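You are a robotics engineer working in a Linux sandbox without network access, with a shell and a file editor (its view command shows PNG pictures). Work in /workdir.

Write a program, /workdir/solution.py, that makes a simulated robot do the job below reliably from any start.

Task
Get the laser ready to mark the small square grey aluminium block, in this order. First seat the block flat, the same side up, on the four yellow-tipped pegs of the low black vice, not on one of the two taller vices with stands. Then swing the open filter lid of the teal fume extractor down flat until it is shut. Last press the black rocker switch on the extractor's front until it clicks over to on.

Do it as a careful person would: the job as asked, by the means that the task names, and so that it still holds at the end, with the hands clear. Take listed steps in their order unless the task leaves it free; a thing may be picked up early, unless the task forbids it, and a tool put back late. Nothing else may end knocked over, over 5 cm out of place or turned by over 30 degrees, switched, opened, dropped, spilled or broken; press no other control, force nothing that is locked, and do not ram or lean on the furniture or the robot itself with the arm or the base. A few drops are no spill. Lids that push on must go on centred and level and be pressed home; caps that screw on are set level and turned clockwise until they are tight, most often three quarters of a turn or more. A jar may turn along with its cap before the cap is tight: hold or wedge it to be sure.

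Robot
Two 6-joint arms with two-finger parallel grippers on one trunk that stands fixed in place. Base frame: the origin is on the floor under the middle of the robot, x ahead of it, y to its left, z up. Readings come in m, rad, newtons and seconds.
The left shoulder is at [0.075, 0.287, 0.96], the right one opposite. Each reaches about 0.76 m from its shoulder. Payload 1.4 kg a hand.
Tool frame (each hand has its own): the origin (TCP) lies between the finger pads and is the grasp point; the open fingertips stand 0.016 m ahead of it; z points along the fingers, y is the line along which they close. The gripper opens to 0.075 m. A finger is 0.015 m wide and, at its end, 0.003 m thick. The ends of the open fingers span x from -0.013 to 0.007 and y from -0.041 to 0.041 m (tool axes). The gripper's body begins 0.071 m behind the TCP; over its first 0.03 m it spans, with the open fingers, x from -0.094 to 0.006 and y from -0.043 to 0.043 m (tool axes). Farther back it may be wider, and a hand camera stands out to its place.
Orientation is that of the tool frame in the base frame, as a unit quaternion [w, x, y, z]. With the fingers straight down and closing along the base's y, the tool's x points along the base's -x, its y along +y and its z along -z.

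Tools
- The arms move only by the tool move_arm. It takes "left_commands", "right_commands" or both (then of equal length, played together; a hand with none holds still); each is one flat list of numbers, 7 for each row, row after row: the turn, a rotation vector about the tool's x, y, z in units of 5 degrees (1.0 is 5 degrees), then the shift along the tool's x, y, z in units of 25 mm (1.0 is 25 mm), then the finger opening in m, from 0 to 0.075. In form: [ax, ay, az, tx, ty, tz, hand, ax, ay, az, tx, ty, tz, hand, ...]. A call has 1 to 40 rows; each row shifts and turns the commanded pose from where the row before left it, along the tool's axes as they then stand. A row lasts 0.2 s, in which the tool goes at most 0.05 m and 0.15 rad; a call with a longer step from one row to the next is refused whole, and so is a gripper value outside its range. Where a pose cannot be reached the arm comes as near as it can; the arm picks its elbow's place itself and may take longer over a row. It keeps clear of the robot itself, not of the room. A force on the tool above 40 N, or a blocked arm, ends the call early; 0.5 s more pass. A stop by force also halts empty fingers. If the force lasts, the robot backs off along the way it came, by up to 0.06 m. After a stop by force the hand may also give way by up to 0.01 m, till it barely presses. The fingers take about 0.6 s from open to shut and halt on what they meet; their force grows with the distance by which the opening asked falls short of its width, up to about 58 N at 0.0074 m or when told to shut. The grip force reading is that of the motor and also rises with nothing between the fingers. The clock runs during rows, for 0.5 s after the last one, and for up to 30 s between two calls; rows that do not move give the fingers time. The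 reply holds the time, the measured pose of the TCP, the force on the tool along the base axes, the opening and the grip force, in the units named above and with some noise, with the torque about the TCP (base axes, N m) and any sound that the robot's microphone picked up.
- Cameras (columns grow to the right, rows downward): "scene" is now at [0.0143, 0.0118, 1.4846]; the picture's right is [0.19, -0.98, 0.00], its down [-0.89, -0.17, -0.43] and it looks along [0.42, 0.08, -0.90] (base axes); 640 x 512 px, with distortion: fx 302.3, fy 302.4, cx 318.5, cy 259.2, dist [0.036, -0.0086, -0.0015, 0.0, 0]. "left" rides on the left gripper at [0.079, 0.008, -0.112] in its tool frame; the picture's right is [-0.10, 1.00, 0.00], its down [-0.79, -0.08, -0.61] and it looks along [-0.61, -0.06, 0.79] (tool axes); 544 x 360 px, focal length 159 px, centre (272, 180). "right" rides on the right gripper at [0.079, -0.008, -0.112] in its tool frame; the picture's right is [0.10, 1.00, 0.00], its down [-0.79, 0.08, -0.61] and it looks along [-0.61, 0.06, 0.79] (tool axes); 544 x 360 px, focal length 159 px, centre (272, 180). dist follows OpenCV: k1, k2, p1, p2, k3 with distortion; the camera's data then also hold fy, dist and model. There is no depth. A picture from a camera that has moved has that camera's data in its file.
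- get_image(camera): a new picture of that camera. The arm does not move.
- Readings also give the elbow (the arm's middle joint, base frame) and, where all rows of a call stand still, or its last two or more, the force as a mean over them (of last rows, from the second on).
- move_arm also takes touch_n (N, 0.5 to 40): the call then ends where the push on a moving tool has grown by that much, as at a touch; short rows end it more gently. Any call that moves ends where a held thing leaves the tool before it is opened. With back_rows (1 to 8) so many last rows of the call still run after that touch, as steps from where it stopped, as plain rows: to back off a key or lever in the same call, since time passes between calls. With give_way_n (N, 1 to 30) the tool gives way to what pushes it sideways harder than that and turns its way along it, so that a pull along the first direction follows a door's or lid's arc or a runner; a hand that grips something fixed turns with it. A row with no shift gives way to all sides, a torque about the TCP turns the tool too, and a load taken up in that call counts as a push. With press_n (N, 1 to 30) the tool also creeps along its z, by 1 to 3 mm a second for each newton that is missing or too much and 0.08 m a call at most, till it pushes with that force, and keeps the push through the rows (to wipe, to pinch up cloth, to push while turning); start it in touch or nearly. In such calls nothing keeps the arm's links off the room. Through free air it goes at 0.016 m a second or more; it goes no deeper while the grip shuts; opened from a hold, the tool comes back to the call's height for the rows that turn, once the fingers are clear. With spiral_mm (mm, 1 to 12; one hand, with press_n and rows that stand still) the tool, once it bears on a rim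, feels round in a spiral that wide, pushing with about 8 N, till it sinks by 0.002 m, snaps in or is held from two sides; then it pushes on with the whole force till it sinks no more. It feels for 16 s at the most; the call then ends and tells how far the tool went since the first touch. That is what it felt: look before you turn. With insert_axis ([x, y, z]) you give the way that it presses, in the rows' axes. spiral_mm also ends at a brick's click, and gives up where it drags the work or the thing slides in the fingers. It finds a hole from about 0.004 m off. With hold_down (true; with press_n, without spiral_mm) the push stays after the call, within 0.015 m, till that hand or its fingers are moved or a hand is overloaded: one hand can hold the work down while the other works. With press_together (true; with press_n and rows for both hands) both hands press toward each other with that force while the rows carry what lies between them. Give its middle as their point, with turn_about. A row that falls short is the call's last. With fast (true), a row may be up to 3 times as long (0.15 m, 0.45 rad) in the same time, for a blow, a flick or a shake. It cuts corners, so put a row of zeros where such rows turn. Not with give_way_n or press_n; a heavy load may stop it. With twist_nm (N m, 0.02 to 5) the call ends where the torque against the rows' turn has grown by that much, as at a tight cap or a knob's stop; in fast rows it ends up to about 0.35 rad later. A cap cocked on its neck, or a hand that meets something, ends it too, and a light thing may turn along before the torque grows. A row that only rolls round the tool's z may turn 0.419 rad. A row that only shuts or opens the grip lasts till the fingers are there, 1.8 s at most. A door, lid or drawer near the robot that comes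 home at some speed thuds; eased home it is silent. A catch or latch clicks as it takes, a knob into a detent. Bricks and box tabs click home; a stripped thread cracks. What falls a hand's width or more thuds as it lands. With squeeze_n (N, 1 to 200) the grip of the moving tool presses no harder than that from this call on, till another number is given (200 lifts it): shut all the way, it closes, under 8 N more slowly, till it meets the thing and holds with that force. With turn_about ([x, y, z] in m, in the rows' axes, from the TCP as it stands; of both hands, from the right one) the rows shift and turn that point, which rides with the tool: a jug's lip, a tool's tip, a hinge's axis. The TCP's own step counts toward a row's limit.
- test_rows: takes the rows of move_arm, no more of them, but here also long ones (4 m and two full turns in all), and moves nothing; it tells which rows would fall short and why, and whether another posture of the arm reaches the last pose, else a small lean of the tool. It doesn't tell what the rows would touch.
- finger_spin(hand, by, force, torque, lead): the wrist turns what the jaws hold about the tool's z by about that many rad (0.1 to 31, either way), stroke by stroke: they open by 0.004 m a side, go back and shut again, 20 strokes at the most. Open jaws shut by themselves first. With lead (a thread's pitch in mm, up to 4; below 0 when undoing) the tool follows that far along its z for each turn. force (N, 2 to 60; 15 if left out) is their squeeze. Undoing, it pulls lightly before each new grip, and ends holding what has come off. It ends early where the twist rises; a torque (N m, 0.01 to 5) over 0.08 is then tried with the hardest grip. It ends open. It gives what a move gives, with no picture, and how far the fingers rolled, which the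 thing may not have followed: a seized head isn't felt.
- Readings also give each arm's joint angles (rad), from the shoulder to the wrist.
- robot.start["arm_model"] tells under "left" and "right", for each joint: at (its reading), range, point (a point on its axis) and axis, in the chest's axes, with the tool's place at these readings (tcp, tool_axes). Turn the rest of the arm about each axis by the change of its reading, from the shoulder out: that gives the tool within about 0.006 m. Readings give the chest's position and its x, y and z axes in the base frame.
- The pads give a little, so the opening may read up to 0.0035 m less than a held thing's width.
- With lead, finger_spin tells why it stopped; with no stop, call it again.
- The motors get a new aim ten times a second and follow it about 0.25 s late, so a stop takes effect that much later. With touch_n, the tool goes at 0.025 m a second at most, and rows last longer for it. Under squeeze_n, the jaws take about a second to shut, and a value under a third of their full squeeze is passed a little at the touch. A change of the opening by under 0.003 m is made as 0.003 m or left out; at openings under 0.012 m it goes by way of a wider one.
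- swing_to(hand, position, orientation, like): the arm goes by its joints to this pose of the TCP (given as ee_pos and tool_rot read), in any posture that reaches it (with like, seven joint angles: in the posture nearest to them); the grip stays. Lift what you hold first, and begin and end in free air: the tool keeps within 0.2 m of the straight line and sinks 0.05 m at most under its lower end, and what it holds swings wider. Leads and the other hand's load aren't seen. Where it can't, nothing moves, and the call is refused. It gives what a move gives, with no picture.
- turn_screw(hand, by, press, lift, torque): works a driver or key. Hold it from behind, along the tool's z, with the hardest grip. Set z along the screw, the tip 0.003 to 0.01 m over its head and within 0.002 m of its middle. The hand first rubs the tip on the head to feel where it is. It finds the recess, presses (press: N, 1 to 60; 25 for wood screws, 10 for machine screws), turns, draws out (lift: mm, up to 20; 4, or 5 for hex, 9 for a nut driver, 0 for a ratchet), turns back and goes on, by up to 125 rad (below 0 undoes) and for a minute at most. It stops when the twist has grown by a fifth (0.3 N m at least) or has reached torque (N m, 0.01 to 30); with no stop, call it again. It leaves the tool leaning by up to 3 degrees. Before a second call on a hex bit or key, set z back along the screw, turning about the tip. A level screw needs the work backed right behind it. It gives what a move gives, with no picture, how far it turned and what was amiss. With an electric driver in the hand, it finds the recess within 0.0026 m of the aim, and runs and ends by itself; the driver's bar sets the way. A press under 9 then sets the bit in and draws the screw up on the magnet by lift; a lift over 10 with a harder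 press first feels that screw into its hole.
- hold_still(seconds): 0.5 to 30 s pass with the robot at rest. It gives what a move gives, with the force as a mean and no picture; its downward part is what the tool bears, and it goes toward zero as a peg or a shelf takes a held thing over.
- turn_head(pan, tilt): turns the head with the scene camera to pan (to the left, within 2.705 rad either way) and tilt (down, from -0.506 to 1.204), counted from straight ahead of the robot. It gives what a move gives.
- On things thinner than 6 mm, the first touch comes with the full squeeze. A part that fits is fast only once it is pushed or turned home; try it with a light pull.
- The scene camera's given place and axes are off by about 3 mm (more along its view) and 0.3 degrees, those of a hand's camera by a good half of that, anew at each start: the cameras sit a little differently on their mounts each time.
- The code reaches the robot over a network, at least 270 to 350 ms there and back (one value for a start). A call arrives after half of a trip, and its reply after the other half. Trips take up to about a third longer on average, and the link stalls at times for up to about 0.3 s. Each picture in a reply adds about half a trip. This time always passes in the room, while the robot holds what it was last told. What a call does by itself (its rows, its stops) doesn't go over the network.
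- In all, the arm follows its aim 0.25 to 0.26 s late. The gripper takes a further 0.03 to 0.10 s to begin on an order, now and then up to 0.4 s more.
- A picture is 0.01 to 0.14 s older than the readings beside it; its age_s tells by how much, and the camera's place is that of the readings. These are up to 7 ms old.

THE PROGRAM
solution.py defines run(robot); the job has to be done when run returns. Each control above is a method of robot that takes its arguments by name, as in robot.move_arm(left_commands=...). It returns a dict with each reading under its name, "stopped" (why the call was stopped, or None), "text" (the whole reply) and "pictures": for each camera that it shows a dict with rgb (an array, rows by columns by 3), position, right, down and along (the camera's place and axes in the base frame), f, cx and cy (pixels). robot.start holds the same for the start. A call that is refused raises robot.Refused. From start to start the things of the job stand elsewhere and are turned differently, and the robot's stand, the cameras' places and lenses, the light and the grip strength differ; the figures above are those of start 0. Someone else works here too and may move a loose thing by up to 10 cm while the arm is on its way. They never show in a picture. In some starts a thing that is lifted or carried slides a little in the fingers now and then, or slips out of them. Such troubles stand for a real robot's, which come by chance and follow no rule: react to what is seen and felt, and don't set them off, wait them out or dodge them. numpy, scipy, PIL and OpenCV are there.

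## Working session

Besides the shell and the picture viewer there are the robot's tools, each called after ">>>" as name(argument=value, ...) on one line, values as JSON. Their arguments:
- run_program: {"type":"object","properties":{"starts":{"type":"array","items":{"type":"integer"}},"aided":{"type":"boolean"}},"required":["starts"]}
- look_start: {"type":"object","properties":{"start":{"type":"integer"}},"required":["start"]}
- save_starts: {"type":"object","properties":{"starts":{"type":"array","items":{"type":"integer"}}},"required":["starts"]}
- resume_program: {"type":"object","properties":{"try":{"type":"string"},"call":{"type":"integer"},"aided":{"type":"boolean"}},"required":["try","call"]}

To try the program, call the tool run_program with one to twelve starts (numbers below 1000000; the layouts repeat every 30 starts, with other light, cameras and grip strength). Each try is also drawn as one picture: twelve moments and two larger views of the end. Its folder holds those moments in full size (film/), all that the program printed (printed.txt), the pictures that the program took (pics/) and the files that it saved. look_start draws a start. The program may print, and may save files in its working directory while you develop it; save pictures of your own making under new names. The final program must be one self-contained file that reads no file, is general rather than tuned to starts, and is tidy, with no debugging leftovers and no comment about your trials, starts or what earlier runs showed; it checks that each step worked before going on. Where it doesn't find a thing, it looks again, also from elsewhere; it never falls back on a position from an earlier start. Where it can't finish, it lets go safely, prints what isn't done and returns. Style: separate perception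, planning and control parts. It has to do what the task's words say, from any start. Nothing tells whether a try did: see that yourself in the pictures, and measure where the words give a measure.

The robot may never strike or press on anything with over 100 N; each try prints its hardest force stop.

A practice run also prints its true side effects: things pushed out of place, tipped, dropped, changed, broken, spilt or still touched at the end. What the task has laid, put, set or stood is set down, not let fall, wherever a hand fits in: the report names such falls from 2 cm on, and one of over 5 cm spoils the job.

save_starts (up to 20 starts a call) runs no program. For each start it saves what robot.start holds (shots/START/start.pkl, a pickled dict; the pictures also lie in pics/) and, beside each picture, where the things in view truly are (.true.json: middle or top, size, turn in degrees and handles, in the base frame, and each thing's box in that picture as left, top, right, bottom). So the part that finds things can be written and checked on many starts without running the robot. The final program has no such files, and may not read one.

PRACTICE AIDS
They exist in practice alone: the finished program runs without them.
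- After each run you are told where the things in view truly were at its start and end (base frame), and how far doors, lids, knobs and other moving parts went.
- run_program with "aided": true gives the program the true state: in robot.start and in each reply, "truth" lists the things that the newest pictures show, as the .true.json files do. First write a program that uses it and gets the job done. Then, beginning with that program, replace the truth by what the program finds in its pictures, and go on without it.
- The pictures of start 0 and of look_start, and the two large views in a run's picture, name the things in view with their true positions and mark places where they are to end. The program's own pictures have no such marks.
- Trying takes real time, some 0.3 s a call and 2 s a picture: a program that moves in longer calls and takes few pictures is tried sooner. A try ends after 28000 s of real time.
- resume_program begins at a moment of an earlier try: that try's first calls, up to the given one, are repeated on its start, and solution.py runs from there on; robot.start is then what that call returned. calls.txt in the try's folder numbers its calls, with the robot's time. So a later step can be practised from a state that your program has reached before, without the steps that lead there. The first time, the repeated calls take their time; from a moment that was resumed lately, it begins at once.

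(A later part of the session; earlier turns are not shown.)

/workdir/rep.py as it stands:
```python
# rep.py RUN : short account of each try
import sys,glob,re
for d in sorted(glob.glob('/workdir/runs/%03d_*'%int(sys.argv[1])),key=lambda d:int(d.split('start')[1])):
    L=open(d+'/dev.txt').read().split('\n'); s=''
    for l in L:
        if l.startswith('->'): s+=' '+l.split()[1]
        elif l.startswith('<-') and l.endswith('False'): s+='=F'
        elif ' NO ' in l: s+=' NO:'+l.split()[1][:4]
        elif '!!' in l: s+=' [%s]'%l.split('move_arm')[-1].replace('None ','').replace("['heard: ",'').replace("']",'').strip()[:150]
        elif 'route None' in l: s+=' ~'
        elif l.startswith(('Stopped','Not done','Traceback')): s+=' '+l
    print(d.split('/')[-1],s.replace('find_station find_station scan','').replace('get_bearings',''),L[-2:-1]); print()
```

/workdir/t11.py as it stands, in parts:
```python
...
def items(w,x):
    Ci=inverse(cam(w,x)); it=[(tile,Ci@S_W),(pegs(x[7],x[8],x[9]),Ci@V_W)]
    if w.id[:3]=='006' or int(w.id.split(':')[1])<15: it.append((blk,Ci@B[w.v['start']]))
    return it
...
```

>>> run_program(starts=[10,22,23,25,26,27], aided=true)

```text
start 10: the program ran to its end; ended at 126 s after 87 calls; force stops 0; side effects: none; picture: runs/023_start10/film.png
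truly, at the start (base frame, m): aluminium block middle [0.366, 0.314, 0.76], turned 180.0 degrees; flat peg vice pegs top [0.37, 0.174, 0.824], turned -90.0 degrees; extractor filter lid middle [0.52, -0.301, 0.854], turned to 80.0 degrees (shut 0.0, open 88.0); extractor switch middle [0.476, -0.213, 0.804], turned to -12.0 degrees (shut -12.0, open 12.0); key strap middle [0.444, -0.346, 1.098]; flat peg vice screw middle [0.37, 0.127, 0.802], turned to 0.0 degrees (shut 0.0, open 360.0); laser key middle [0.422, -0.4, 1.113], turned to -0.0 degrees (shut 0.0, open 90.0); flat peg vice jaw middle [0.37, 0.154, 0.811], slid to -0.0 (shut -0.018, open 0.002); mouse click button middle [0.386, -0.227, 0.775], slid to -0.0 (shut 0.0, open 0.001); stop screw middle [0.312, -0.063, 0.779], turned -90.0 degrees; mouse menu button middle [0.383, -0.204, 0.775], slid to -0.0 (shut 0.0, open 0.001); flat peg vice middle [0.37, 0.172, 0.811], turned -90.0 degrees; wireless mouse middle [0.403, -0.214, 0.767], turned -83.0 degrees; emergency stop middle [0.419, -0.455, 1.116], slid to 0.0 (shut 0.0, open 0.007); white backing tile middle [0.442, 0.106, 0.78], turned -90.0 degrees; tray side clamp middle [0.441, 0.259, 0.976], slid to 0.0 (shut 0.0, open 0.064)
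truly, at the end (base frame, m): aluminium block middle [0.363, 0.173, 0.847], turned 180.0 degrees; flat peg vice pegs top [0.37, 0.174, 0.824], turned -90.0 degrees; extractor filter lid middle [0.52, -0.301, 0.854], turned to 80.0 degrees (shut 0.0, open 88.0); extractor switch middle [0.476, -0.213, 0.804], turned to -12.0 degrees (shut -12.0, open 12.0); key strap middle [0.444, -0.346, 1.098]; laptop tray middle [0.482, 0.462, 0.985], turned to -0.0 degrees (shut 0.0, open 40.0); tray side clamp middle [0.441, 0.259, 0.976], slid to 0.0 (shut 0.0, open 0.064); laser key middle [0.422, -0.4, 1.113], turned to -0.0 degrees (shut 0.0, open 90.0); lens locker door middle [0.406, 0.467, 0.827], turned to 0.0 degrees (shut 0.0, open 100.0); emergency stop middle [0.419, -0.455, 1.116], slid to 0.0 (shut 0.0, open 0.007); white plastic block middle [0.331, 0.418, 0.757], turned -90.0 degrees; spare key middle [0.481, -0.362, 1.174], turned -91.0 degrees; aluminium lens locker middle [0.473, 0.454, 0.831], turned -90.0 degrees; stop screw middle [0.338, 0.222, 0.779], turned -90.0 degrees; flat peg vice middle [0.37, 0.172, 0.811], turned -90.0 degrees; laser source button middle [0.435, -0.514, 1.117], slid to -0.0 (shut 0.0, open 0.003)
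truly, parts that move: extractor filter lid turns from 0 (shut) to 88 (open) degrees: 80 at the start, 80 to 80 on the way, 80 at the end; extractor switch turns from -12 (shut) to 12 (open) degrees: -12 at the start, -12 to -12 on the way, -12 at the end; flat peg vice screw turns from 0 (shut) to 360 (open) degrees: 0 at the start, 0 to 0 on the way, -0 at the end; laser key turns from 0 (shut) to 90 (open) degrees: -0 at the start, -0 to -0 on the way, -0 at the end; flat peg vice jaw slides from -18 (shut) to 2 (open) mm: -0 at the start, -0 to -0 on the way, 0 at the end; mouse click button slides from 0 (shut) to 1 (open) mm: -0 at the start, -0 to -0 on the way, -0 at the end; mouse menu button slides from 0 (shut) to 1 (open) mm: -0 at the start, -0 to -0 on the way, -0 at the end; emergency stop slides from 0 (shut) to 7 (open) mm: 0 at the start, 0 to 0 on the way, 0 at the end
END cpu 23.6 rss 153

Stopped: the left arm met something on its way. Not done: seat the block on the pegs; shut the filter lid; switch the extractor on; check that the block is still seated.

start 22: the program ran to its end; ended at 232 s after 146 calls; force stops 0; side effects: none; picture: runs/023_start22/film.png
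truly, at the start (base frame, m): aluminium block middle [0.387, 0.423, 0.76], turned -134.0 degrees; flat peg vice pegs top [0.42, 0.274, 0.824], turned -90.0 degrees; extractor filter lid middle [0.57, -0.201, 0.854], turned to 80.0 degrees (shut 0.0, open 88.0); extractor switch middle [0.526, -0.113, 0.804], turned to -12.0 degrees (shut -12.0, open 12.0); key strap middle [0.494, -0.247, 1.098]; tray side clamp middle [0.491, 0.359, 0.976], slid to 0.0 (shut 0.0, open 0.064); laser key middle [0.472, -0.3, 1.113], turned to -0.0 degrees (shut 0.0, open 90.0); white plastic block middle [0.381, 0.518, 0.757], turned -90.0 degrees; mouse click button middle [0.436, -0.127, 0.775], slid to -0.0 (shut 0.0, open 0.001); mouse menu button middle [0.433, -0.104, 0.775], slid to -0.0 (shut 0.0, open 0.001); lens locker door middle [0.456, 0.567, 0.827], turned to 0.0 degrees (shut 0.0, open 100.0); wireless mouse middle [0.453, -0.114, 0.767], turned -83.0 degrees; laptop tray middle [0.532, 0.562, 0.985], turned to -0.0 degrees (shut 0.0, open 40.0); stop screw middle [0.362, 0.037, 0.779], turned -90.0 degrees; flat peg vice middle [0.42, 0.272, 0.811], turned -90.0 degrees; wooden stick middle [0.439, -0.032, 0.753], turned -90.0 degrees
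truly, at the end (base frame, m): aluminium block middle [0.42, 0.271, 0.848], turned -90.0 degrees; flat peg vice pegs top [0.42, 0.274, 0.824], turned -90.0 degrees; extractor filter lid middle [0.573, -0.167, 0.831], turned to -0.0 degrees (shut 0.0, open 88.0); extractor switch middle [0.526, -0.113, 0.806], turned to 11.9 degrees (shut -12.0, open 12.0); tray side clamp middle [0.491, 0.359, 0.976], slid to 0.0 (shut 0.0, open 0.064); key strap middle [0.494, -0.247, 1.098]; laser key middle [0.472, -0.3, 1.113], turned to -0.0 degrees (shut 0.0, open 90.0); emergency stop middle [0.469, -0.355, 1.116], slid to 0.0 (shut 0.0, open 0.007); laptop tray middle [0.532, 0.562, 0.985], turned to -0.0 degrees (shut 0.0, open 40.0); mouse click button middle [0.436, -0.127, 0.775], slid to -0.0 (shut 0.0, open 0.001); stop screw middle [0.388, 0.322, 0.779], turned -90.0 degrees; lens locker door middle [0.456, 0.567, 0.827], turned to 0.0 degrees (shut 0.0, open 100.0); mouse wheel middle [0.429, -0.117, 0.772], turned to -0.0 degrees (shut 0.0, open 360.0); white plastic block middle [0.381, 0.518, 0.757], turned -90.0 degrees; mouse menu button middle [0.433, -0.104, 0.775], slid to -0.0 (shut 0.0, open 0.001); flat peg vice middle [0.42, 0.272, 0.811], turned -90.0 degrees
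truly, parts that move: extractor filter lid turns from 0 (shut) to 88 (open) degrees: 80 at the start, -0 to 80 on the way, -0 at the end; extractor switch turns from -12 (shut) to 12 (open) degrees: -12 at the start, -12 to 11.9 on the way, 11.9 at the end; tray side clamp slides from 0 (shut) to 64 (open) mm: 0 at the start, 0 to 0 on the way, 0 at the end; laser key turns from 0 (shut) to 90 (open) degrees: -0 at the start, -0 to -0 on the way, -0 at the end; mouse click button slides from 0 (shut) to 1 (open) mm: -0 at the start, -0 to -0 on the way, -0 at the end; mouse menu button slides from 0 (shut) to 1 (open) mm: -0 at the start, -0 to -0 on the way, -0 at the end; lens locker door turns from 0 (shut) to 100 (open) degrees: 0 at the start, 0 to 0 on the way, 0 at the end; laptop tray turns from 0 (shut) to 40 (open) degrees: -0 at the start, -0 to -0 on the way, -0 at the end
END cpu 28.2 rss 153

The block is seated, the lid is shut and the extractor is on.

start 23: the program ran to its end; ended at 227 s after 148 calls; force stops 0; side effects: none; picture: runs/023_start23/film.png
truly, at the start (base frame, m): aluminium block middle [0.497, 0.356, 0.76], turned -65.0 degrees; flat peg vice pegs top [0.47, 0.224, 0.824], turned -90.0 degrees; extractor filter lid middle [0.62, -0.251, 0.854], turned to 80.0 degrees (shut 0.0, open 88.0); extractor switch middle [0.576, -0.163, 0.804], turned to -12.0 degrees (shut -12.0, open 12.0); key strap middle [0.544, -0.297, 1.098]; mouse click button middle [0.486, -0.177, 0.775], slid to -0.0 (shut 0.0, open 0.001); mouse menu button middle [0.483, -0.154, 0.775], slid to -0.0 (shut 0.0, open 0.001); wireless mouse middle [0.503, -0.164, 0.767], turned -83.0 degrees; white plastic block middle [0.431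, 0.468, 0.757], turned -90.0 degrees; tray side clamp middle [0.541, 0.309, 0.976], slid to 0.0 (shut 0.0, open 0.064); emergency stop middle [0.519, -0.405, 1.116], slid to 0.0 (shut 0.0, open 0.007); lens locker door middle [0.506, 0.517, 0.827], turned to 0.0 degrees (shut 0.0, open 100.0); wooden stick middle [0.489, -0.082, 0.753], turned -90.0 degrees; long hex key middle [0.504, -0.097, 0.752], turned -90.0 degrees; laptop tray middle [0.582, 0.512, 0.985], turned to -0.0 degrees (shut 0.0, open 40.0); short hex key middle [0.517, -0.102, 0.752], turned -90.0 degrees
truly, at the end (base frame, m): aluminium block middle [0.47, 0.223, 0.848], turned -90.0 degrees; flat peg vice pegs top [0.47, 0.224, 0.824], turned -90.0 degrees; extractor filter lid middle [0.623, -0.217, 0.831], turned to -0.0 degrees (shut 0.0, open 88.0); extractor switch middle [0.576, -0.163, 0.806], turned to 12.0 degrees (shut -12.0, open 12.0); key strap middle [0.544, -0.297, 1.098]; laser key middle [0.522, -0.35, 1.113], turned to -0.0 degrees (shut 0.0, open 90.0); emergency stop middle [0.519, -0.405, 1.116], slid to 0.0 (shut 0.0, open 0.007); mouse click button middle [0.486, -0.177, 0.775], slid to -0.0 (shut 0.0, open 0.001); tray side clamp middle [0.541, 0.309, 0.976], slid to 0.0 (shut 0.0, open 0.064); white plastic block middle [0.431, 0.468, 0.757], turned -90.0 degrees; mouse wheel middle [0.479, -0.167, 0.772], turned to -0.0 degrees (shut 0.0, open 360.0); lens locker door middle [0.506, 0.517, 0.827], turned to 0.0 degrees (shut 0.0, open 100.0); mouse menu button middle [0.483, -0.154, 0.775], slid to -0.0 (shut 0.0, open 0.001); laptop tray middle [0.582, 0.512, 0.985], turned to -0.0 degrees (shut 0.0, open 40.0); wireless mouse middle [0.503, -0.164, 0.767], turned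 -83.0 degrees; stop screw middle [0.438, 0.272, 0.779], turned -90.0 degrees
truly, parts that move: extractor filter lid turns from 0 (shut) to 88 (open) degrees: 80 at the start, -0 to 80 on the way, -0 at the end; extractor switch turns from -12 (shut) to 12 (open) degrees: -12 at the start, -12 to 12 on the way, 12 at the end; mouse click button slides from 0 (shut) to 1 (open) mm: -0 at the start, -0 to -0 on the way, -0 at the end; mouse menu button slides from 0 (shut) to 1 (open) mm: -0 at the start, -0 to -0 on the way, -0 at the end; tray side clamp slides from 0 (shut) to 64 (open) mm: 0 at the start, 0 to 0 on the way, 0 at the end; emergency stop slides from 0 (shut) to 7 (open) mm: 0 at the start, 0 to 0 on the way, 0 at the end; lens locker door turns from 0 (shut) to 100 (open) degrees: 0 at the start, 0 to 0 on the way, 0 at the end; laptop tray turns from 0 (shut) to 40 (open) degrees: -0 at the start, -0 to -0 on the way, -0 at the end
END cpu 28.4 rss 160

The block is seated, the lid is shut and the extractor is on.

start 25: the program ran to its end; ended at 217 s after 145 calls; force stops 0; side effects: none; picture: runs/023_start25/film.png
truly, at the start (base frame, m): aluminium block middle [0.448, 0.369, 0.76], turned -55.0 degrees; flat peg vice pegs top [0.47, 0.224, 0.824], turned -90.0 degrees; extractor filter lid middle [0.62, -0.251, 0.854], turned to 80.0 degrees (shut 0.0, open 88.0); extractor switch middle [0.576, -0.163, 0.804], turned to -12.0 degrees (shut -12.0, open 12.0); white plastic block middle [0.431, 0.468, 0.757], turned -90.0 degrees; lens locker door middle [0.506, 0.517, 0.827], turned to 0.0 degrees (shut 0.0, open 100.0); tray side clamp middle [0.541, 0.309, 0.976], slid to 0.0 (shut 0.0, open 0.064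); key strap middle [0.544, -0.297, 1.098]; mouse menu button middle [0.483, -0.154, 0.775], slid to -0.0 (shut 0.0, open 0.001); mouse click button middle [0.486, -0.177, 0.775], slid to -0.0 (shut 0.0, open 0.001); laptop tray middle [0.582, 0.512, 0.985], turned to -0.0 degrees (shut 0.0, open 40.0); laser key middle [0.522, -0.35, 1.113], turned to -0.0 degrees (shut 0.0, open 90.0); wireless mouse middle [0.503, -0.164, 0.767], turned -83.0 degrees; wooden stick middle [0.489, -0.082, 0.753], turned -90.0 degrees; flat peg vice middle [0.47, 0.222, 0.811], turned -90.0 degrees; long hex key middle [0.504, -0.097, 0.752], turned -90.0 degrees
truly, at the end (base frame, m): aluminium block middle [0.47, 0.223, 0.848], turned -89.0 degrees; flat peg vice pegs top [0.47, 0.224, 0.824], turned -90.0 degrees; extractor filter lid middle [0.623, -0.217, 0.831], turned to -0.0 degrees (shut 0.0, open 88.0); extractor switch middle [0.577, -0.163, 0.806], turned to 12.0 degrees (shut -12.0, open 12.0); tray side clamp middle [0.541, 0.309, 0.976], slid to 0.0 (shut 0.0, open 0.064); key strap middle [0.544, -0.297, 1.098]; laser key middle [0.522, -0.35, 1.113], turned to -0.0 degrees (shut 0.0, open 90.0); white plastic block middle [0.431, 0.468, 0.757], turned -90.0 degrees; emergency stop middle [0.519, -0.405, 1.116], slid to 0.0 (shut 0.0, open 0.007); stop screw middle [0.438, 0.272, 0.779], turned -90.0 degrees; mouse click button middle [0.486, -0.177, 0.775], slid to -0.0 (shut 0.0, open 0.001); lens locker door middle [0.506, 0.517, 0.827], turned to 0.0 degrees (shut 0.0, open 100.0); mouse wheel middle [0.479, -0.167, 0.772], turned to -0.0 degrees (shut 0.0, open 360.0); mouse menu button middle [0.483, -0.154, 0.775], slid to -0.0 (shut 0.0, open 0.001); laptop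 tray middle [0.582, 0.512, 0.985], turned to -0.0 degrees (shut 0.0, open 40.0); flat peg vice middle [0.47, 0.222, 0.811], turned -90.0 degrees
truly, parts that move: extractor filter lid turns from 0 (shut) to 88 (open) degrees: 80 at the start, -0 to 80 on the way, -0 at the end; extractor switch turns from -12 (shut) to 12 (open) degrees: -12 at the start, -12 to 12 on the way, 12 at the end; lens locker door turns from 0 (shut) to 100 (open) degrees: 0 at the start, 0 to 0 on the way, 0 at the end; tray side clamp slides from 0 (shut) to 64 (open) mm: 0 at the start, 0 to 0 on the way, 0 at the end; mouse menu button slides from 0 (shut) to 1 (open) mm: -0 at the start, -0 to -0 on the way, -0 at the end; mouse click button slides from 0 (shut) to 1 (open) mm: -0 at the start, -0 to -0 on the way, -0 at the end; laptop tray turns from 0 (shut) to 40 (open) degrees: -0 at the start, -0 to -0 on the way, -0 at the end; laser key turns from 0 (shut) to 90 (open) degrees: -0 at the start, -0 to -0 on the way, -0 at the end
END cpu 26.5 rss 153

The block is seated, the lid is shut and the extractor is on.

start 26: the program ran to its end; ended at 219 s after 152 calls; force stops 0; side effects: none; picture: runs/023_start26/film.png
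truly, at the start (base frame, m): aluminium block middle [0.453, 0.397, 0.76], turned -88.0 degrees; flat peg vice pegs top [0.47, 0.274, 0.824], turned -90.0 degrees; extractor filter lid middle [0.62, -0.201, 0.854], turned to 80.0 degrees (shut 0.0, open 88.0); extractor switch middle [0.576, -0.113, 0.804], turned to -12.0 degrees (shut -12.0, open 12.0); mouse click button middle [0.486, -0.127, 0.775], slid to -0.0 (shut 0.0, open 0.001); mouse menu button middle [0.483, -0.104, 0.775], slid to -0.0 (shut 0.0, open 0.001); key strap middle [0.544, -0.247, 1.098]; lens cap middle [0.522, 0.179, 1.09], turned -90.0 degrees; laser key middle [0.522, -0.3, 1.113], turned to -0.0 degrees (shut 0.0, open 90.0); wireless mouse middle [0.503, -0.114, 0.767], turned -83.0 degrees; wooden stick middle [0.489, -0.032, 0.753], turned -90.0 degrees; long hex key middle [0.504, -0.047, 0.752], turned -90.0 degrees; emergency stop middle [0.519, -0.355, 1.116], slid to 0.0 (shut 0.0, open 0.007); short hex key middle [0.517, -0.052, 0.752], turned -90.0 degrees; flat peg vice screw middle [0.47, 0.227, 0.802], turned to 0.0 degrees (shut 0.0, open 360.0); flat peg vice jaw middle [0.47, 0.254, 0.811], slid to -0.0 (shut -0.018, open 0.002)
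truly, at the end (base frame, m): aluminium block middle [0.47, 0.272, 0.848], turned -90.0 degrees; flat peg vice pegs top [0.47, 0.274, 0.824], turned -90.0 degrees; extractor filter lid middle [0.623, -0.167, 0.831], turned to -0.0 degrees (shut 0.0, open 88.0); extractor switch middle [0.576, -0.113, 0.806], turned to 12.0 degrees (shut -12.0, open 12.0); laser key middle [0.522, -0.3, 1.113], turned to -0.0 degrees (shut 0.0, open 90.0); key strap middle [0.544, -0.247, 1.098]; emergency stop middle [0.519, -0.355, 1.116], slid to 0.0 (shut 0.0, open 0.007); tray side clamp middle [0.541, 0.359, 0.976], slid to 0.0 (shut 0.0, open 0.064); white plastic block middle [0.431, 0.518, 0.757], turned -90.0 degrees; stop screw middle [0.438, 0.322, 0.779], turned -90.0 degrees; laser source button middle [0.535, -0.414, 1.117], slid to -0.0 (shut 0.0, open 0.003); mouse click button middle [0.486, -0.127, 0.775], slid to -0.0 (shut 0.0, open 0.001); lens locker door middle [0.506, 0.567, 0.827], turned to 0.0 degrees (shut 0.0, open 100.0); mouse wheel middle [0.479, -0.117, 0.772], turned to -0.0 degrees (shut 0.0, open 360.0); mouse menu button middle [0.483, -0.104, 0.775], slid to -0.0 (shut 0.0, open 0.001); laptop tray middle [0.582, 0.562, 0.985], turned to -0.0 degrees (shut 0.0, open 40.0)
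truly, parts that move: extractor filter lid turns from 0 (shut) to 88 (open) degrees: 80 at the start, -0 to 80 on the way, -0 at the end; extractor switch turns from -12 (shut) to 12 (open) degrees: -12 at the start, -12 to 12 on the way, 12 at the end; mouse click button slides from 0 (shut) to 1 (open) mm: -0 at the start, -0 to -0 on the way, -0 at the end; mouse menu button slides from 0 (shut) to 1 (open) mm: -0 at the start, -0 to -0 on the way, -0 at the end; laser key turns from 0 (shut) to 90 (open) degrees: -0 at the start, -0 to -0 on the way, -0 at the end; emergency stop slides from 0 (shut) to 7 (open) mm: 0 at the start, 0 to 0 on the way, 0 at the end; flat peg vice screw turns from 0 (shut) to 360 (open) degrees: 0 at the start, 0 to 0 on the way, -0 at the end; flat peg vice jaw slides from -18 (shut) to 2 (open) mm: -0 at the start, -0 to -0 on the way, 0 at the end
END cpu 24.5 rss 160

The block is seated, the lid is shut and the extractor is on.

start 27: the program ran to its end; ended at 232 s after 151 calls; force stops 0; side effects: none; picture: runs/023_start27/film.png
truly, at the start (base frame, m): aluminium block middle [0.41, 0.406, 0.76], turned -83.0 degrees; flat peg vice pegs top [0.47, 0.274, 0.824], turned -90.0 degrees; extractor filter lid middle [0.62, -0.201, 0.854], turned to 80.0 degrees (shut 0.0, open 88.0); extractor switch middle [0.576, -0.113, 0.804], turned to -12.0 degrees (shut -12.0, open 12.0); mouse menu button middle [0.483, -0.104, 0.775], slid to -0.0 (shut 0.0, open 0.001); mouse click button middle [0.486, -0.127, 0.775], slid to -0.0 (shut 0.0, open 0.001); key strap middle [0.544, -0.246, 1.098]; wireless mouse middle [0.503, -0.113, 0.767], turned -83.0 degrees; lens cap middle [0.522, 0.179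, 1.09], turned -90.0 degrees; wooden stick middle [0.489, -0.031, 0.753], turned -90.0 degrees; long hex key middle [0.504, -0.047, 0.752], turned -90.0 degrees; laser key middle [0.522, -0.3, 1.113], turned to -0.0 degrees (shut 0.0, open 90.0); flat peg vice screw middle [0.47, 0.227, 0.802], turned to 0.0 degrees (shut 0.0, open 360.0); emergency stop middle [0.519, -0.355, 1.116], slid to 0.0 (shut 0.0, open 0.007); flat peg vice jaw middle [0.47, 0.254, 0.811], slid to -0.0 (shut -0.018, open 0.002); extractor hose middle [0.67, -0.106, 0.902], turned to 0.0 degrees (shut -25.0, open 22.0)
truly, at the end (base frame, m): aluminium block middle [0.468, 0.271, 0.848], turned -90.0 degrees; flat peg vice pegs top [0.47, 0.274, 0.824], turned -90.0 degrees; extractor filter lid middle [0.623, -0.167, 0.831], turned to -0.0 degrees (shut 0.0, open 88.0); extractor switch middle [0.576, -0.113, 0.806], turned to 12.0 degrees (shut -12.0, open 12.0); laser key middle [0.522, -0.3, 1.113], turned to -0.0 degrees (shut 0.0, open 90.0); key strap middle [0.544, -0.246, 1.098]; emergency stop middle [0.519, -0.355, 1.116], slid to 0.0 (shut 0.0, open 0.007); tray side clamp middle [0.541, 0.359, 0.976], slid to 0.0 (shut 0.0, open 0.064); white plastic block middle [0.431, 0.518, 0.757], turned -90.0 degrees; stop screw middle [0.437, 0.323, 0.779], turned -90.0 degrees; laser source button middle [0.535, -0.414, 1.117], slid to -0.0 (shut 0.0, open 0.003); lens locker door middle [0.506, 0.567, 0.827], turned to 0.0 degrees (shut 0.0, open 100.0); mouse click button middle [0.486, -0.127, 0.775], slid to -0.0 (shut 0.0, open 0.001); mouse wheel middle [0.479, -0.116, 0.772], turned to -0.0 degrees (shut 0.0, open 360.0); flat peg vice middle [0.47, 0.272, 0.811], turned -90.0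 degrees; mouse menu button middle [0.483, -0.104, 0.775], slid to -0.0 (shut 0.0, open 0.001)
truly, parts that move: extractor filter lid turns from 0 (shut) to 88 (open) degrees: 80 at the start, -0 to 80 on the way, -0 at the end; extractor switch turns from -12 (shut) to 12 (open) degrees: -12 at the start, -12 to 12 on the way, 12 at the end; mouse menu button slides from 0 (shut) to 1 (open) mm: -0 at the start, -0 to -0 on the way, -0 at the end; mouse click button slides from 0 (shut) to 1 (open) mm: -0 at the start, -0 to -0 on the way, -0 at the end; laser key turns from 0 (shut) to 90 (open) degrees: -0 at the start, -0 to -0 on the way, -0 at the end; flat peg vice screw turns from 0 (shut) to 360 (open) degrees: 0 at the start, 0 to 0 on the way, 0 at the end; emergency stop slides from 0 (shut) to 7 (open) mm: 0 at the start, 0 to 0 on the way, 0 at the end; flat peg vice jaw slides from -18 (shut) to 2 (open) mm: -0 at the start, -0 to -0 on the way, -0 at the end
END cpu 28.4 rss 161

The block is seated, the lid is shut and the extractor is on.
```

```bash
cd /workdir; python rep.py 23; grep -n "close_in True" -m1 -A60 runs/023_start10/dev.txt | cut -c1-200
```

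```text
023_start10   seat_block find_block scan pick_up close_in put_down ~ lower_block find_block pick_up close_in find_block scan ~ [stopped in row 1 (left hand): the held thing left the tool; the commanded pose is now the measured one ['stopped in row 1 (left hand): the held thing ] Stopped: the left arm met something on its way. Not done: seat the block on the pegs; shut the filter lid; switch the extractor on; check that the block is still seated. let_go ~ ['END cpu 23.6 rss 153']

023_start22   seat_block find_block scan pick_up close_in put_down lower_block find_block shut_lid swing_lid swing_lid [click] switch_on ~ press_rocker [click] check_block let_go ['END cpu 28.2 rss 153']

023_start23   seat_block find_block scan pick_up close_in put_down lower_block find_block shut_lid swing_lid swing_lid [click] switch_on ~ ~ press_rocker [click] check_block let_go ['END cpu 28.4 rss 160']

023_start25   seat_block find_block scan pick_up close_in put_down lower_block find_block shut_lid swing_lid swing_lid [click] switch_on ~ press_rocker [click] check_block let_go ['END cpu 26.5 rss 153']

023_start26   seat_block find_block scan pick_up close_in put_down lower_block find_block shut_lid swing_lid swing_lid [click] switch_on press_rocker [click] check_block let_go ['END cpu 24.5 rss 160']

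023_start27   seat_block find_block scan pick_up close_in NO:alum=F=F find_block pick_up close_in put_down lower_block find_block shut_lid swing_lid swing_lid [click] switch_on press_rocker [click] check_block let_go ['END cpu 28.4 rss 161']

38:<- close_in True
39-  31 l rows 3 tool [366.9 312.5 771.3] lag [-1.   0.8  0.8] [0.  0.2 0.1] F [-3.6, 0.4, 1.6] w 39.3/53N
40-  39 l crept 8 calls to [347.1 313.2 811.9] miss [-2.6 -0.2 -1.9] [0.1 0.7 0.2] F [1.2, -1.6, -2.0]
41-<- pick_up True
42--> put_down cpu 10.7
43-     route None room [17.9 -1. ]
44-     route 3 room [17.9 -1. ]
45-  40 l rows 19 tool [367.1 176.1 895.5] lag [-3.4  3.6 -4. ] [-0.3  0.5  0.1] F [-4.1, 3.9, -2.5] w 39.3/53N
46--> lower_block cpu 13.1
47-  41 PIC hand oriented True sup [0.69 0.74] len [181.  28.] corr [-8.8  4.2 -0.7] [0.6 0.1 0.5]
48-       ok  low vice q 1.45 sup 0.77 len 82 at [369.7 172.9 837.9] yaw 0.4 tilt 0.0 | off [-7.3 -0.7] yaw 0.4 
49-       held q 1.00 sup 0.95 len 36 slid [-0.6 -0.7  1.3] [-0.1 -0.1 -0.1] sd [ 0.8  1.3 14.9] at [366.2 179.8 882.9] tilt 1.3 | off [-5.8  0.1 -0.1]
50-  47 l crept 6 calls to [362.4 173.6 874.8] miss [-0.6 -0.4 -0.5] [0.2 0.  0.2] F [0.5, 1.1, 0.9]
51-  48 PIC hand oriented True sup [0.68 0.74] len [172.  27.] corr [-0.4  0.6  1. ] [-0.1 -0.  -0.1]
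52-       ok  low vice q 1.39 sup 0.74 len 77 at [369.1 173.2 837.8] yaw 0.7 tilt 0.0 | off [-8.  -0.5] yaw 0.7 
53-       held q 1.00 sup 0.97 len 36 slid [-0.   0.7  0.6] [ 0.1 -0.5  0.1] sd [ 0.8  1.3 14.1] at [369.3 173.8 863.2] tilt 0.6 | off [-6.7  0.1 -0.8]
54-  53 l crept 5 calls to [361.5 173.1 865.2] miss [ 0.6 -0.7  1. ] [-0.  -0.1 -0.3] F [0.1, 0.7, -0.9]
55-  54 PIC hand oriented True sup [0.65 0.74] len [160.  27.] corr [ 1.2  0.2 -0.9] [-0.1 -0.  -0. ]
56-       ok  low vice q 1.32 sup 0.70 len 71 at [368.2 173.3 837.8] yaw 0.7 tilt 0.0 | off [-8.8 -0.4] yaw 0.7 
57-       held q 1.00 sup 0.93 len 36 slid [-0.2 -0.  -0.8] [-0.   0.1  0.1] sd [ 0.9  1.4 14.3] at [368.5 172.6 853.7] tilt 0.2 | off [-7.6  0.9 -0.3]
58-  58 l crept 4 calls to [360.9 173.2 858.4] miss [ 0.8 -0.5  1.3] [-0.  -0.1 -0.3] F [0.0, 0.9, 2.1]
59-  59 PIC hand oriented True sup [0.64 0.74] len [169.  28.] corr [-0.2 -0.4 -0.1] [-0.  -0.2 -0.1]
60-       ok  low vice q 1.32 sup 0.70 len 61 at [367.8 173.5 837.7] yaw 0.8 tilt 0.0 | off [-9.3 -0.2] yaw 0.8 
61-       held q 1.00 sup 0.95 len 37 slid [0.2 0.3 0.2] [-0.  -0.4  0.2] sd [ 0.9  1.4 15.1] at [368.3 172.5 847.7] tilt 0.5 | off [-7.8  0.8 -0.3]
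62-<- lower_block True
63-  60 l rows 3 tool [361.4 172.  859.5] lag [-0.5 -0.1  1.8] [0.1 0.5 0. ] F [-0.4, 0.7, 1.4] w 56.3/0N
64-  61 l rows 6 tool [338.2 174.4 894.7] lag [-1.5  2.7 -4.4] [-0.1  0.6  0.5] F [0.2, 0.6, -3.4] w 56.3/0N
65--> find_block cpu 14.2
66-     grip cost 1.0 pitch 40 op 66 slope 24
67-     grip cost 60.4 pitch 70 op 66 slope 57
68-     route 1 room [23.2 55.2]
69-  62 l rows 4 tool [315.2 173.6 948.2] lag [-0.5  1.1 -2.8] [-0.1  0.7  0.5] F [1.1, 0.5, -2.1] w 56.3/0N
70-  63 PIC hand oriented True sup [0.8  0.85] len [228.  40.] corr [ 8.2 -0.7 -0.4] [-0.5 -0.1  0.4]
71-       ok  aluminium block q 1.35 sup 0.71 len 42 at [371.9 172.3 850.4] yaw 90.5 tilt 1.2 | off [-4.2  0.6] yaw -0.5 
72-<- find_block left
73--> pick_up cpu 16.3
74-     grip cost 0.9 pitch 42 op 66 slope 25
75-     route 1 room [49.8 18.3]
76-  64 l rows 4 tool [347.5 172.5 905.2] lag [ 0.8 -0.3  3.9] [-0.  -0.3 -0.1] F [-0.9, -0.5, 2.4] w 66.3/0N
77--> close_in cpu 17.3
78-  65 PIC hand oriented True sup [0.78 0.76] len [198.  27.] corr [ 0.7 -1.8  0.5] [-0.  -0.3 -0.2]
79-       ok  aluminium block q 1.34 sup 0.71 len 47 at [373.2 172.1 849.5] yaw 90.5 tilt 1.1 | off [-2.8  0.4] yaw -0.5 
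80-  72 l crept 7 calls to [357.8 172.2 880.1] miss [0.2 0.6 0. ] [-0.   0.2  0.1] F [-0.8, -0.8, 1.8]
81-  73 PIC hand oriented True sup [0.8  0.72] len [183.  25.] corr [ 0.1  0.3 -0.2] [0.1 0.  0.1]
82-       ok  aluminium block q 1.53 sup 0.81 len 50 at [374.1 172.2 848.7] yaw 90.5 tilt 1.0 | off [-1.9  0.5] yaw -0.5 
83-  79 l crept 6 calls to [367.9 172.3 859.3] miss [ 0.5 -0.9  0. ] [ 0.1 -0.2 -0.1] F [0.3, -1.1, 2.2]
84-  80 PIC hand oriented True sup [0.75 0.73] len [150.  26.] corr [-0.1  0.8 -0.4] [0.1 0.  0.1]
85-       ok  aluminium block q 1.74 sup 0.92 len 53 at [375.  171.9 848.3] yaw 90.1 tilt 0.6 | off [-1.   0.2] yaw -0.9 
86-<- close_in True
87-  81 l rows 3 tool [368.4 172.7 858.5] lag [ 1.6 -0.7  3.2] [ 0.1 -0.3 -0.4] F [-1.4, -0.1, 0.6] w 39.5/53N
88--> find_block cpu 18.0
89--> scan cpu 18.0
90-     route None room [19.1 62.5]
91-     route 3 room [19.1 62.5]
92-   !! 86 move_arm stopped in row 1 (left hand): the held thing left the tool; the commanded pose is now the measured one ['stopped in row 1 (left hand): the held thing left the tool; the commanded 
93-Stopped: the left arm met something on its way. Not done: seat the block on the pegs; shut the filter lid; switch the extractor on; check that the block is still seated.
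94--> let_go cpu 20.3
95-     route None room [18.6 62.5]
96-     route 2 room [18.6 62.5]
97-END cpu 23.6 rss 153
```

View /workdir/runs/023_start10/film.png

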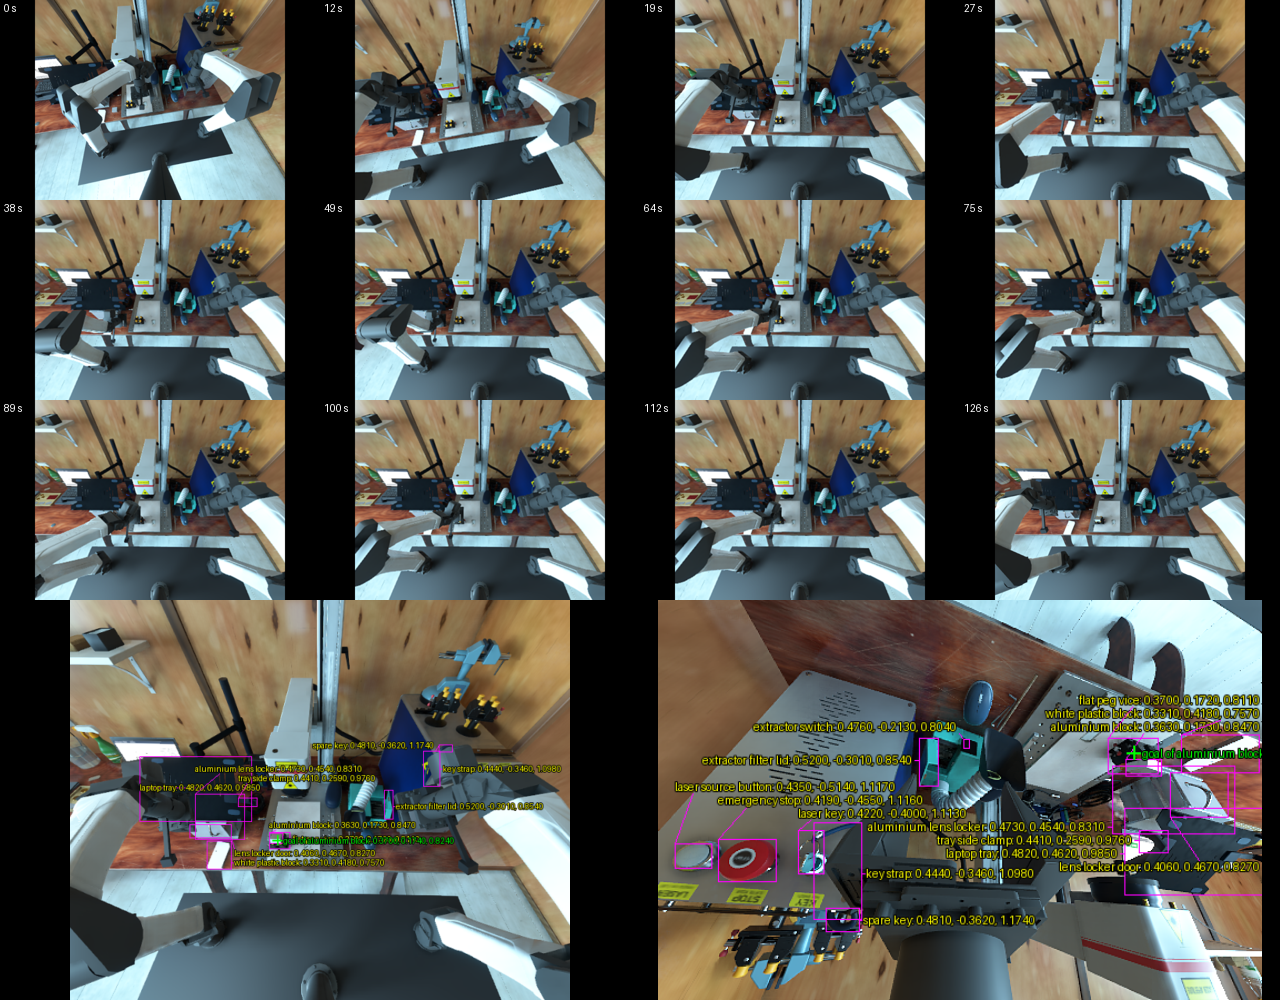

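```bash
cd /workdir && cat > lg.py <<'E'
import pickle,sys,numpy as np
run,s,a,b=map(int,sys.argv[1:5]); h=sys.argv[5] if len(sys.argv)>5 else 'left'
L=pickle.load(open('runs/%03d_start%d/log.pkl'%(run,s),'rb'))
for i in range(a,min(b+1,len(L))):
    r=L[i]
    if h+'_ee_pos' not in r: print(i,r.get('tool')); continue
    c=r.get('args',{}).get(h+'_commands',[])
    t=[(t['centre'],t.get('yaw'),{k:v for k,v in t.items() if k in('tilt','size')}) for t in r.get('truth') or [] if t['name']=='aluminium block']
    print(i,r.get('tool'),len(c)//7,'t',r['time_s'],r[h+'_ee_pos'],'w',r[h+'_opening'],r[h+'_finger_force'],'F',r[h+'_ft_force'],(r.get('stopped') or '')[:60],r.get('heard') or '',t)
E
python lg.py 23 10 80 88; echo; python lg.py 22 19 29 39; echo; python lg.py 22 10 34 44; grep -c . runs/023_start10/calls.txt
```

```text
80 get_image
81 move_arm 3 t 108.8 [0.3609, 0.1655, 0.8681] w 0.0395 53.2 F [-1.4, -0.1, 0.6]   [([0.37, 0.172, 0.848], -179.0, {'size': [0.04, 0.04, 0.02], 'tilt': 0})]
82 move_arm 1 t 109.8 [0.3576, 0.1669, 0.8689] w 0.0395 53.2 F [1.2, -1.7, -3.3]   [([0.366, 0.174, 0.848], -179.0, {'size': [0.04, 0.04, 0.02], 'tilt': 1})]
83 move_arm 1 t 110.8 [0.352, 0.1683, 0.8712] w 0.0395 52.5 F [1.2, 1.0, -4.0]   [([0.36, 0.177, 0.85], -179.0, {'size': [0.04, 0.04, 0.02], 'tilt': 2})]
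84 move_arm 1 t 111.9 [0.3522, 0.166, 0.8809] w 0.0395 53.0 F [2.2, 0.4, -0.8]   [([0.361, 0.174, 0.86], -179.0, {'size': [0.04, 0.04, 0.02], 'tilt': 1})]
85 move_arm 1 t 112.9 [0.3515, 0.1654, 0.8876] w 0.0307 0.0 F [0.6, 0.0, -3.3]   [([0.363, 0.171, 0.847], -180.0, {'size': [0.04, 0.04, 0.02], 'tilt': 26})]
86 move_arm 17 t 116.5 [0.3529, 0.1649, 0.8905] w 0.0 39.3 F [0.3, -0.1, 0.8] stopped in row 1 (left hand): the held thing left the tool;   [([0.363, 0.171, 0.847], -180.0, {'size': [0.04, 0.04, 0.02], 'tilt': 26})]
87 move_arm 26 t 125.8 [0.3108, 0.3988, 1.0061] w 0.0 39.0 F [-1.7, -1.6, -3.2]   [([0.363, 0.173, 0.847], 180.0, {'size': [0.04, 0.04, 0.02], 'tilt': 22})]

29 move_arm 3 t 41.2 [0.4509, 0.353, 0.7707] w 0.0394 58.2 F [-1.8, -0.8, 0.1]   [([0.46, 0.353, 0.76], -174.0, {'size': [0.04, 0.04, 0.02], 'tilt': 1})]
30 move_arm 1 t 42.2 [0.4459, 0.3525, 0.7712] w 0.0394 57.4 F [2.6, 0.3, -5.0]   [([0.455, 0.352, 0.76], -174.0, {'size': [0.04, 0.04, 0.02], 'tilt': 1})]
31 move_arm 1 t 43.2 [0.4394, 0.3508, 0.7736] w 0.0394 58.4 F [2.7, 1.1, -4.4]   [([0.448, 0.352, 0.762], -174.0, {'size': [0.04, 0.04, 0.02], 'tilt': 1})]
32 move_arm 1 t 44.2 [0.4364, 0.3515, 0.7791] w 0.0394 57.6 F [2.2, -0.3, -5.7]   [([0.445, 0.351, 0.768], -174.0, {'size': [0.04, 0.04, 0.02], 'tilt': 1})]
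33 move_arm 1 t 45.2 [0.4358, 0.3515, 0.7878] w 0.0394 58.5 F [2.3, 0.1, -4.1]   [([0.444, 0.352, 0.777], -173.0, {'size': [0.04, 0.04, 0.02], 'tilt': 1})]
34 move_arm 1 t 46.1 [0.4313, 0.3507, 0.7911] w 0.0394 58.7 F [4.2, 0.7, -6.8]   [([0.44, 0.351, 0.78], -173.0, {'size': [0.04, 0.04, 0.02], 'tilt': 1})]
35 move_arm 1 t 47.1 [0.4275, 0.349, 0.7949] w 0.0394 58.4 F [2.8, 1.5, -4.5]   [([0.436, 0.35, 0.784], -173.0, {'size': [0.04, 0.04, 0.02], 'tilt': 1})]
36 move_arm 1 t 48.1 [0.4244, 0.3493, 0.7998] w 0.0401 0.1 F [2.1, 0.6, -4.0]   [([0.429, 0.347, 0.76], -157.0, {'size': [0.04, 0.04, 0.02], 'tilt': 0})]
37 move_arm 1 t 49.4 [0.4247, 0.3493, 0.8023] w 0.0 44.4 F [0.6, 0.6, 0.0] stopped in row 1 (left hand): the held thing left the tool;   [([0.429, 0.347, 0.76], -157.0, {'size': [0.04, 0.04, 0.02], 'tilt': 0})]
38 move_arm 18 t 56.2 [0.3242, 0.399, 0.9964] w 0.0 44.3 F [-1.2, 0.9, -3.6]   [([0.429, 0.347, 0.76], -157.0, {'size': [0.04, 0.04, 0.02], 'tilt': 0})]
39 turn_head 0 t 57.4 [0.324, 0.3989, 0.9965] w 0.0 44.2 F [-0.1, -0.2, -2.4]   [([0.429, 0.347, 0.76], -157.0, {'size': [0.04, 0.04, 0.02], 'tilt': 0})]

34 move_arm 3 t 57.4 [0.4064, 0.3105, 0.7799] w 0.0395 52.8 F [-1.0, -1.1, 1.9]   [([0.43, 0.311, 0.76], -176.0, {'size': [0.04, 0.04, 0.02], 'tilt': 0})]
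35 move_arm 1 t 58.4 [0.4027, 0.3098, 0.7804] w 0.0395 53.1 F [1.6, -0.1, -4.4]   [([0.426, 0.311, 0.76], -176.0, {'size': [0.04, 0.04, 0.02], 'tilt': 0})]
36 move_arm 1 t 59.4 [0.3939, 0.3102, 0.7814] w 0.0395 52.7 F [1.5, -0.6, -5.4]   [([0.417, 0.311, 0.761], -176.0, {'size': [0.04, 0.04, 0.02], 'tilt': 1})]
37 move_arm 1 t 60.5 [0.3898, 0.3087, 0.7854] w 0.0395 52.8 F [2.8, 1.8, -8.6]   [([0.413, 0.311, 0.765], -176.0, {'size': [0.04, 0.04, 0.02], 'tilt': 1})]
38 move_arm 1 t 61.5 [0.388, 0.3094, 0.7918] w 0.0403 0.0 F [3.5, -1.0, -5.4]   [([0.408, 0.311, 0.76], -175.0, {'size': [0.04, 0.04, 0.02], 'tilt': 0})]
39 move_arm 1 t 62.6 [0.3811, 0.3079, 0.7924] w 0.039 53.0 F [2.6, 1.1, -0.6]   [([0.401, 0.31, 0.76], -175.0, {'size': [0.04, 0.04, 0.02], 'tilt': 0})]
40 move_arm 1 t 63.6 [0.377, 0.3069, 0.7959] w 0.039 52.5 F [1.7, 1.8, -7.0]   [([0.397, 0.309, 0.764], -175.0, {'size': [0.04, 0.04, 0.02], 'tilt': 0})]
41 move_arm 1 t 64.6 [0.373, 0.3066, 0.7993] w 0.039 53.3 F [3.7, 0.9, -6.1]   [([0.393, 0.309, 0.767], -175.0, {'size': [0.04, 0.04, 0.02], 'tilt': 0})]
42 move_arm 1 t 65.6 [0.3682, 0.3063, 0.8025] w 0.039 53.2 F [2.3, 0.3, -4.3]   [([0.388, 0.308, 0.77], -175.0, {'size': [0.04, 0.04, 0.02], 'tilt': 0})]
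43 move_arm 13 t 70.1 [0.3425, 0.1714, 0.8899] w 0.039 52.7 F [1.8, -1.4, -2.1]   [([0.362, 0.18, 0.857], 179.0, {'size': [0.04, 0.04, 0.02], 'tilt': 2})]
44 get_image
87
```

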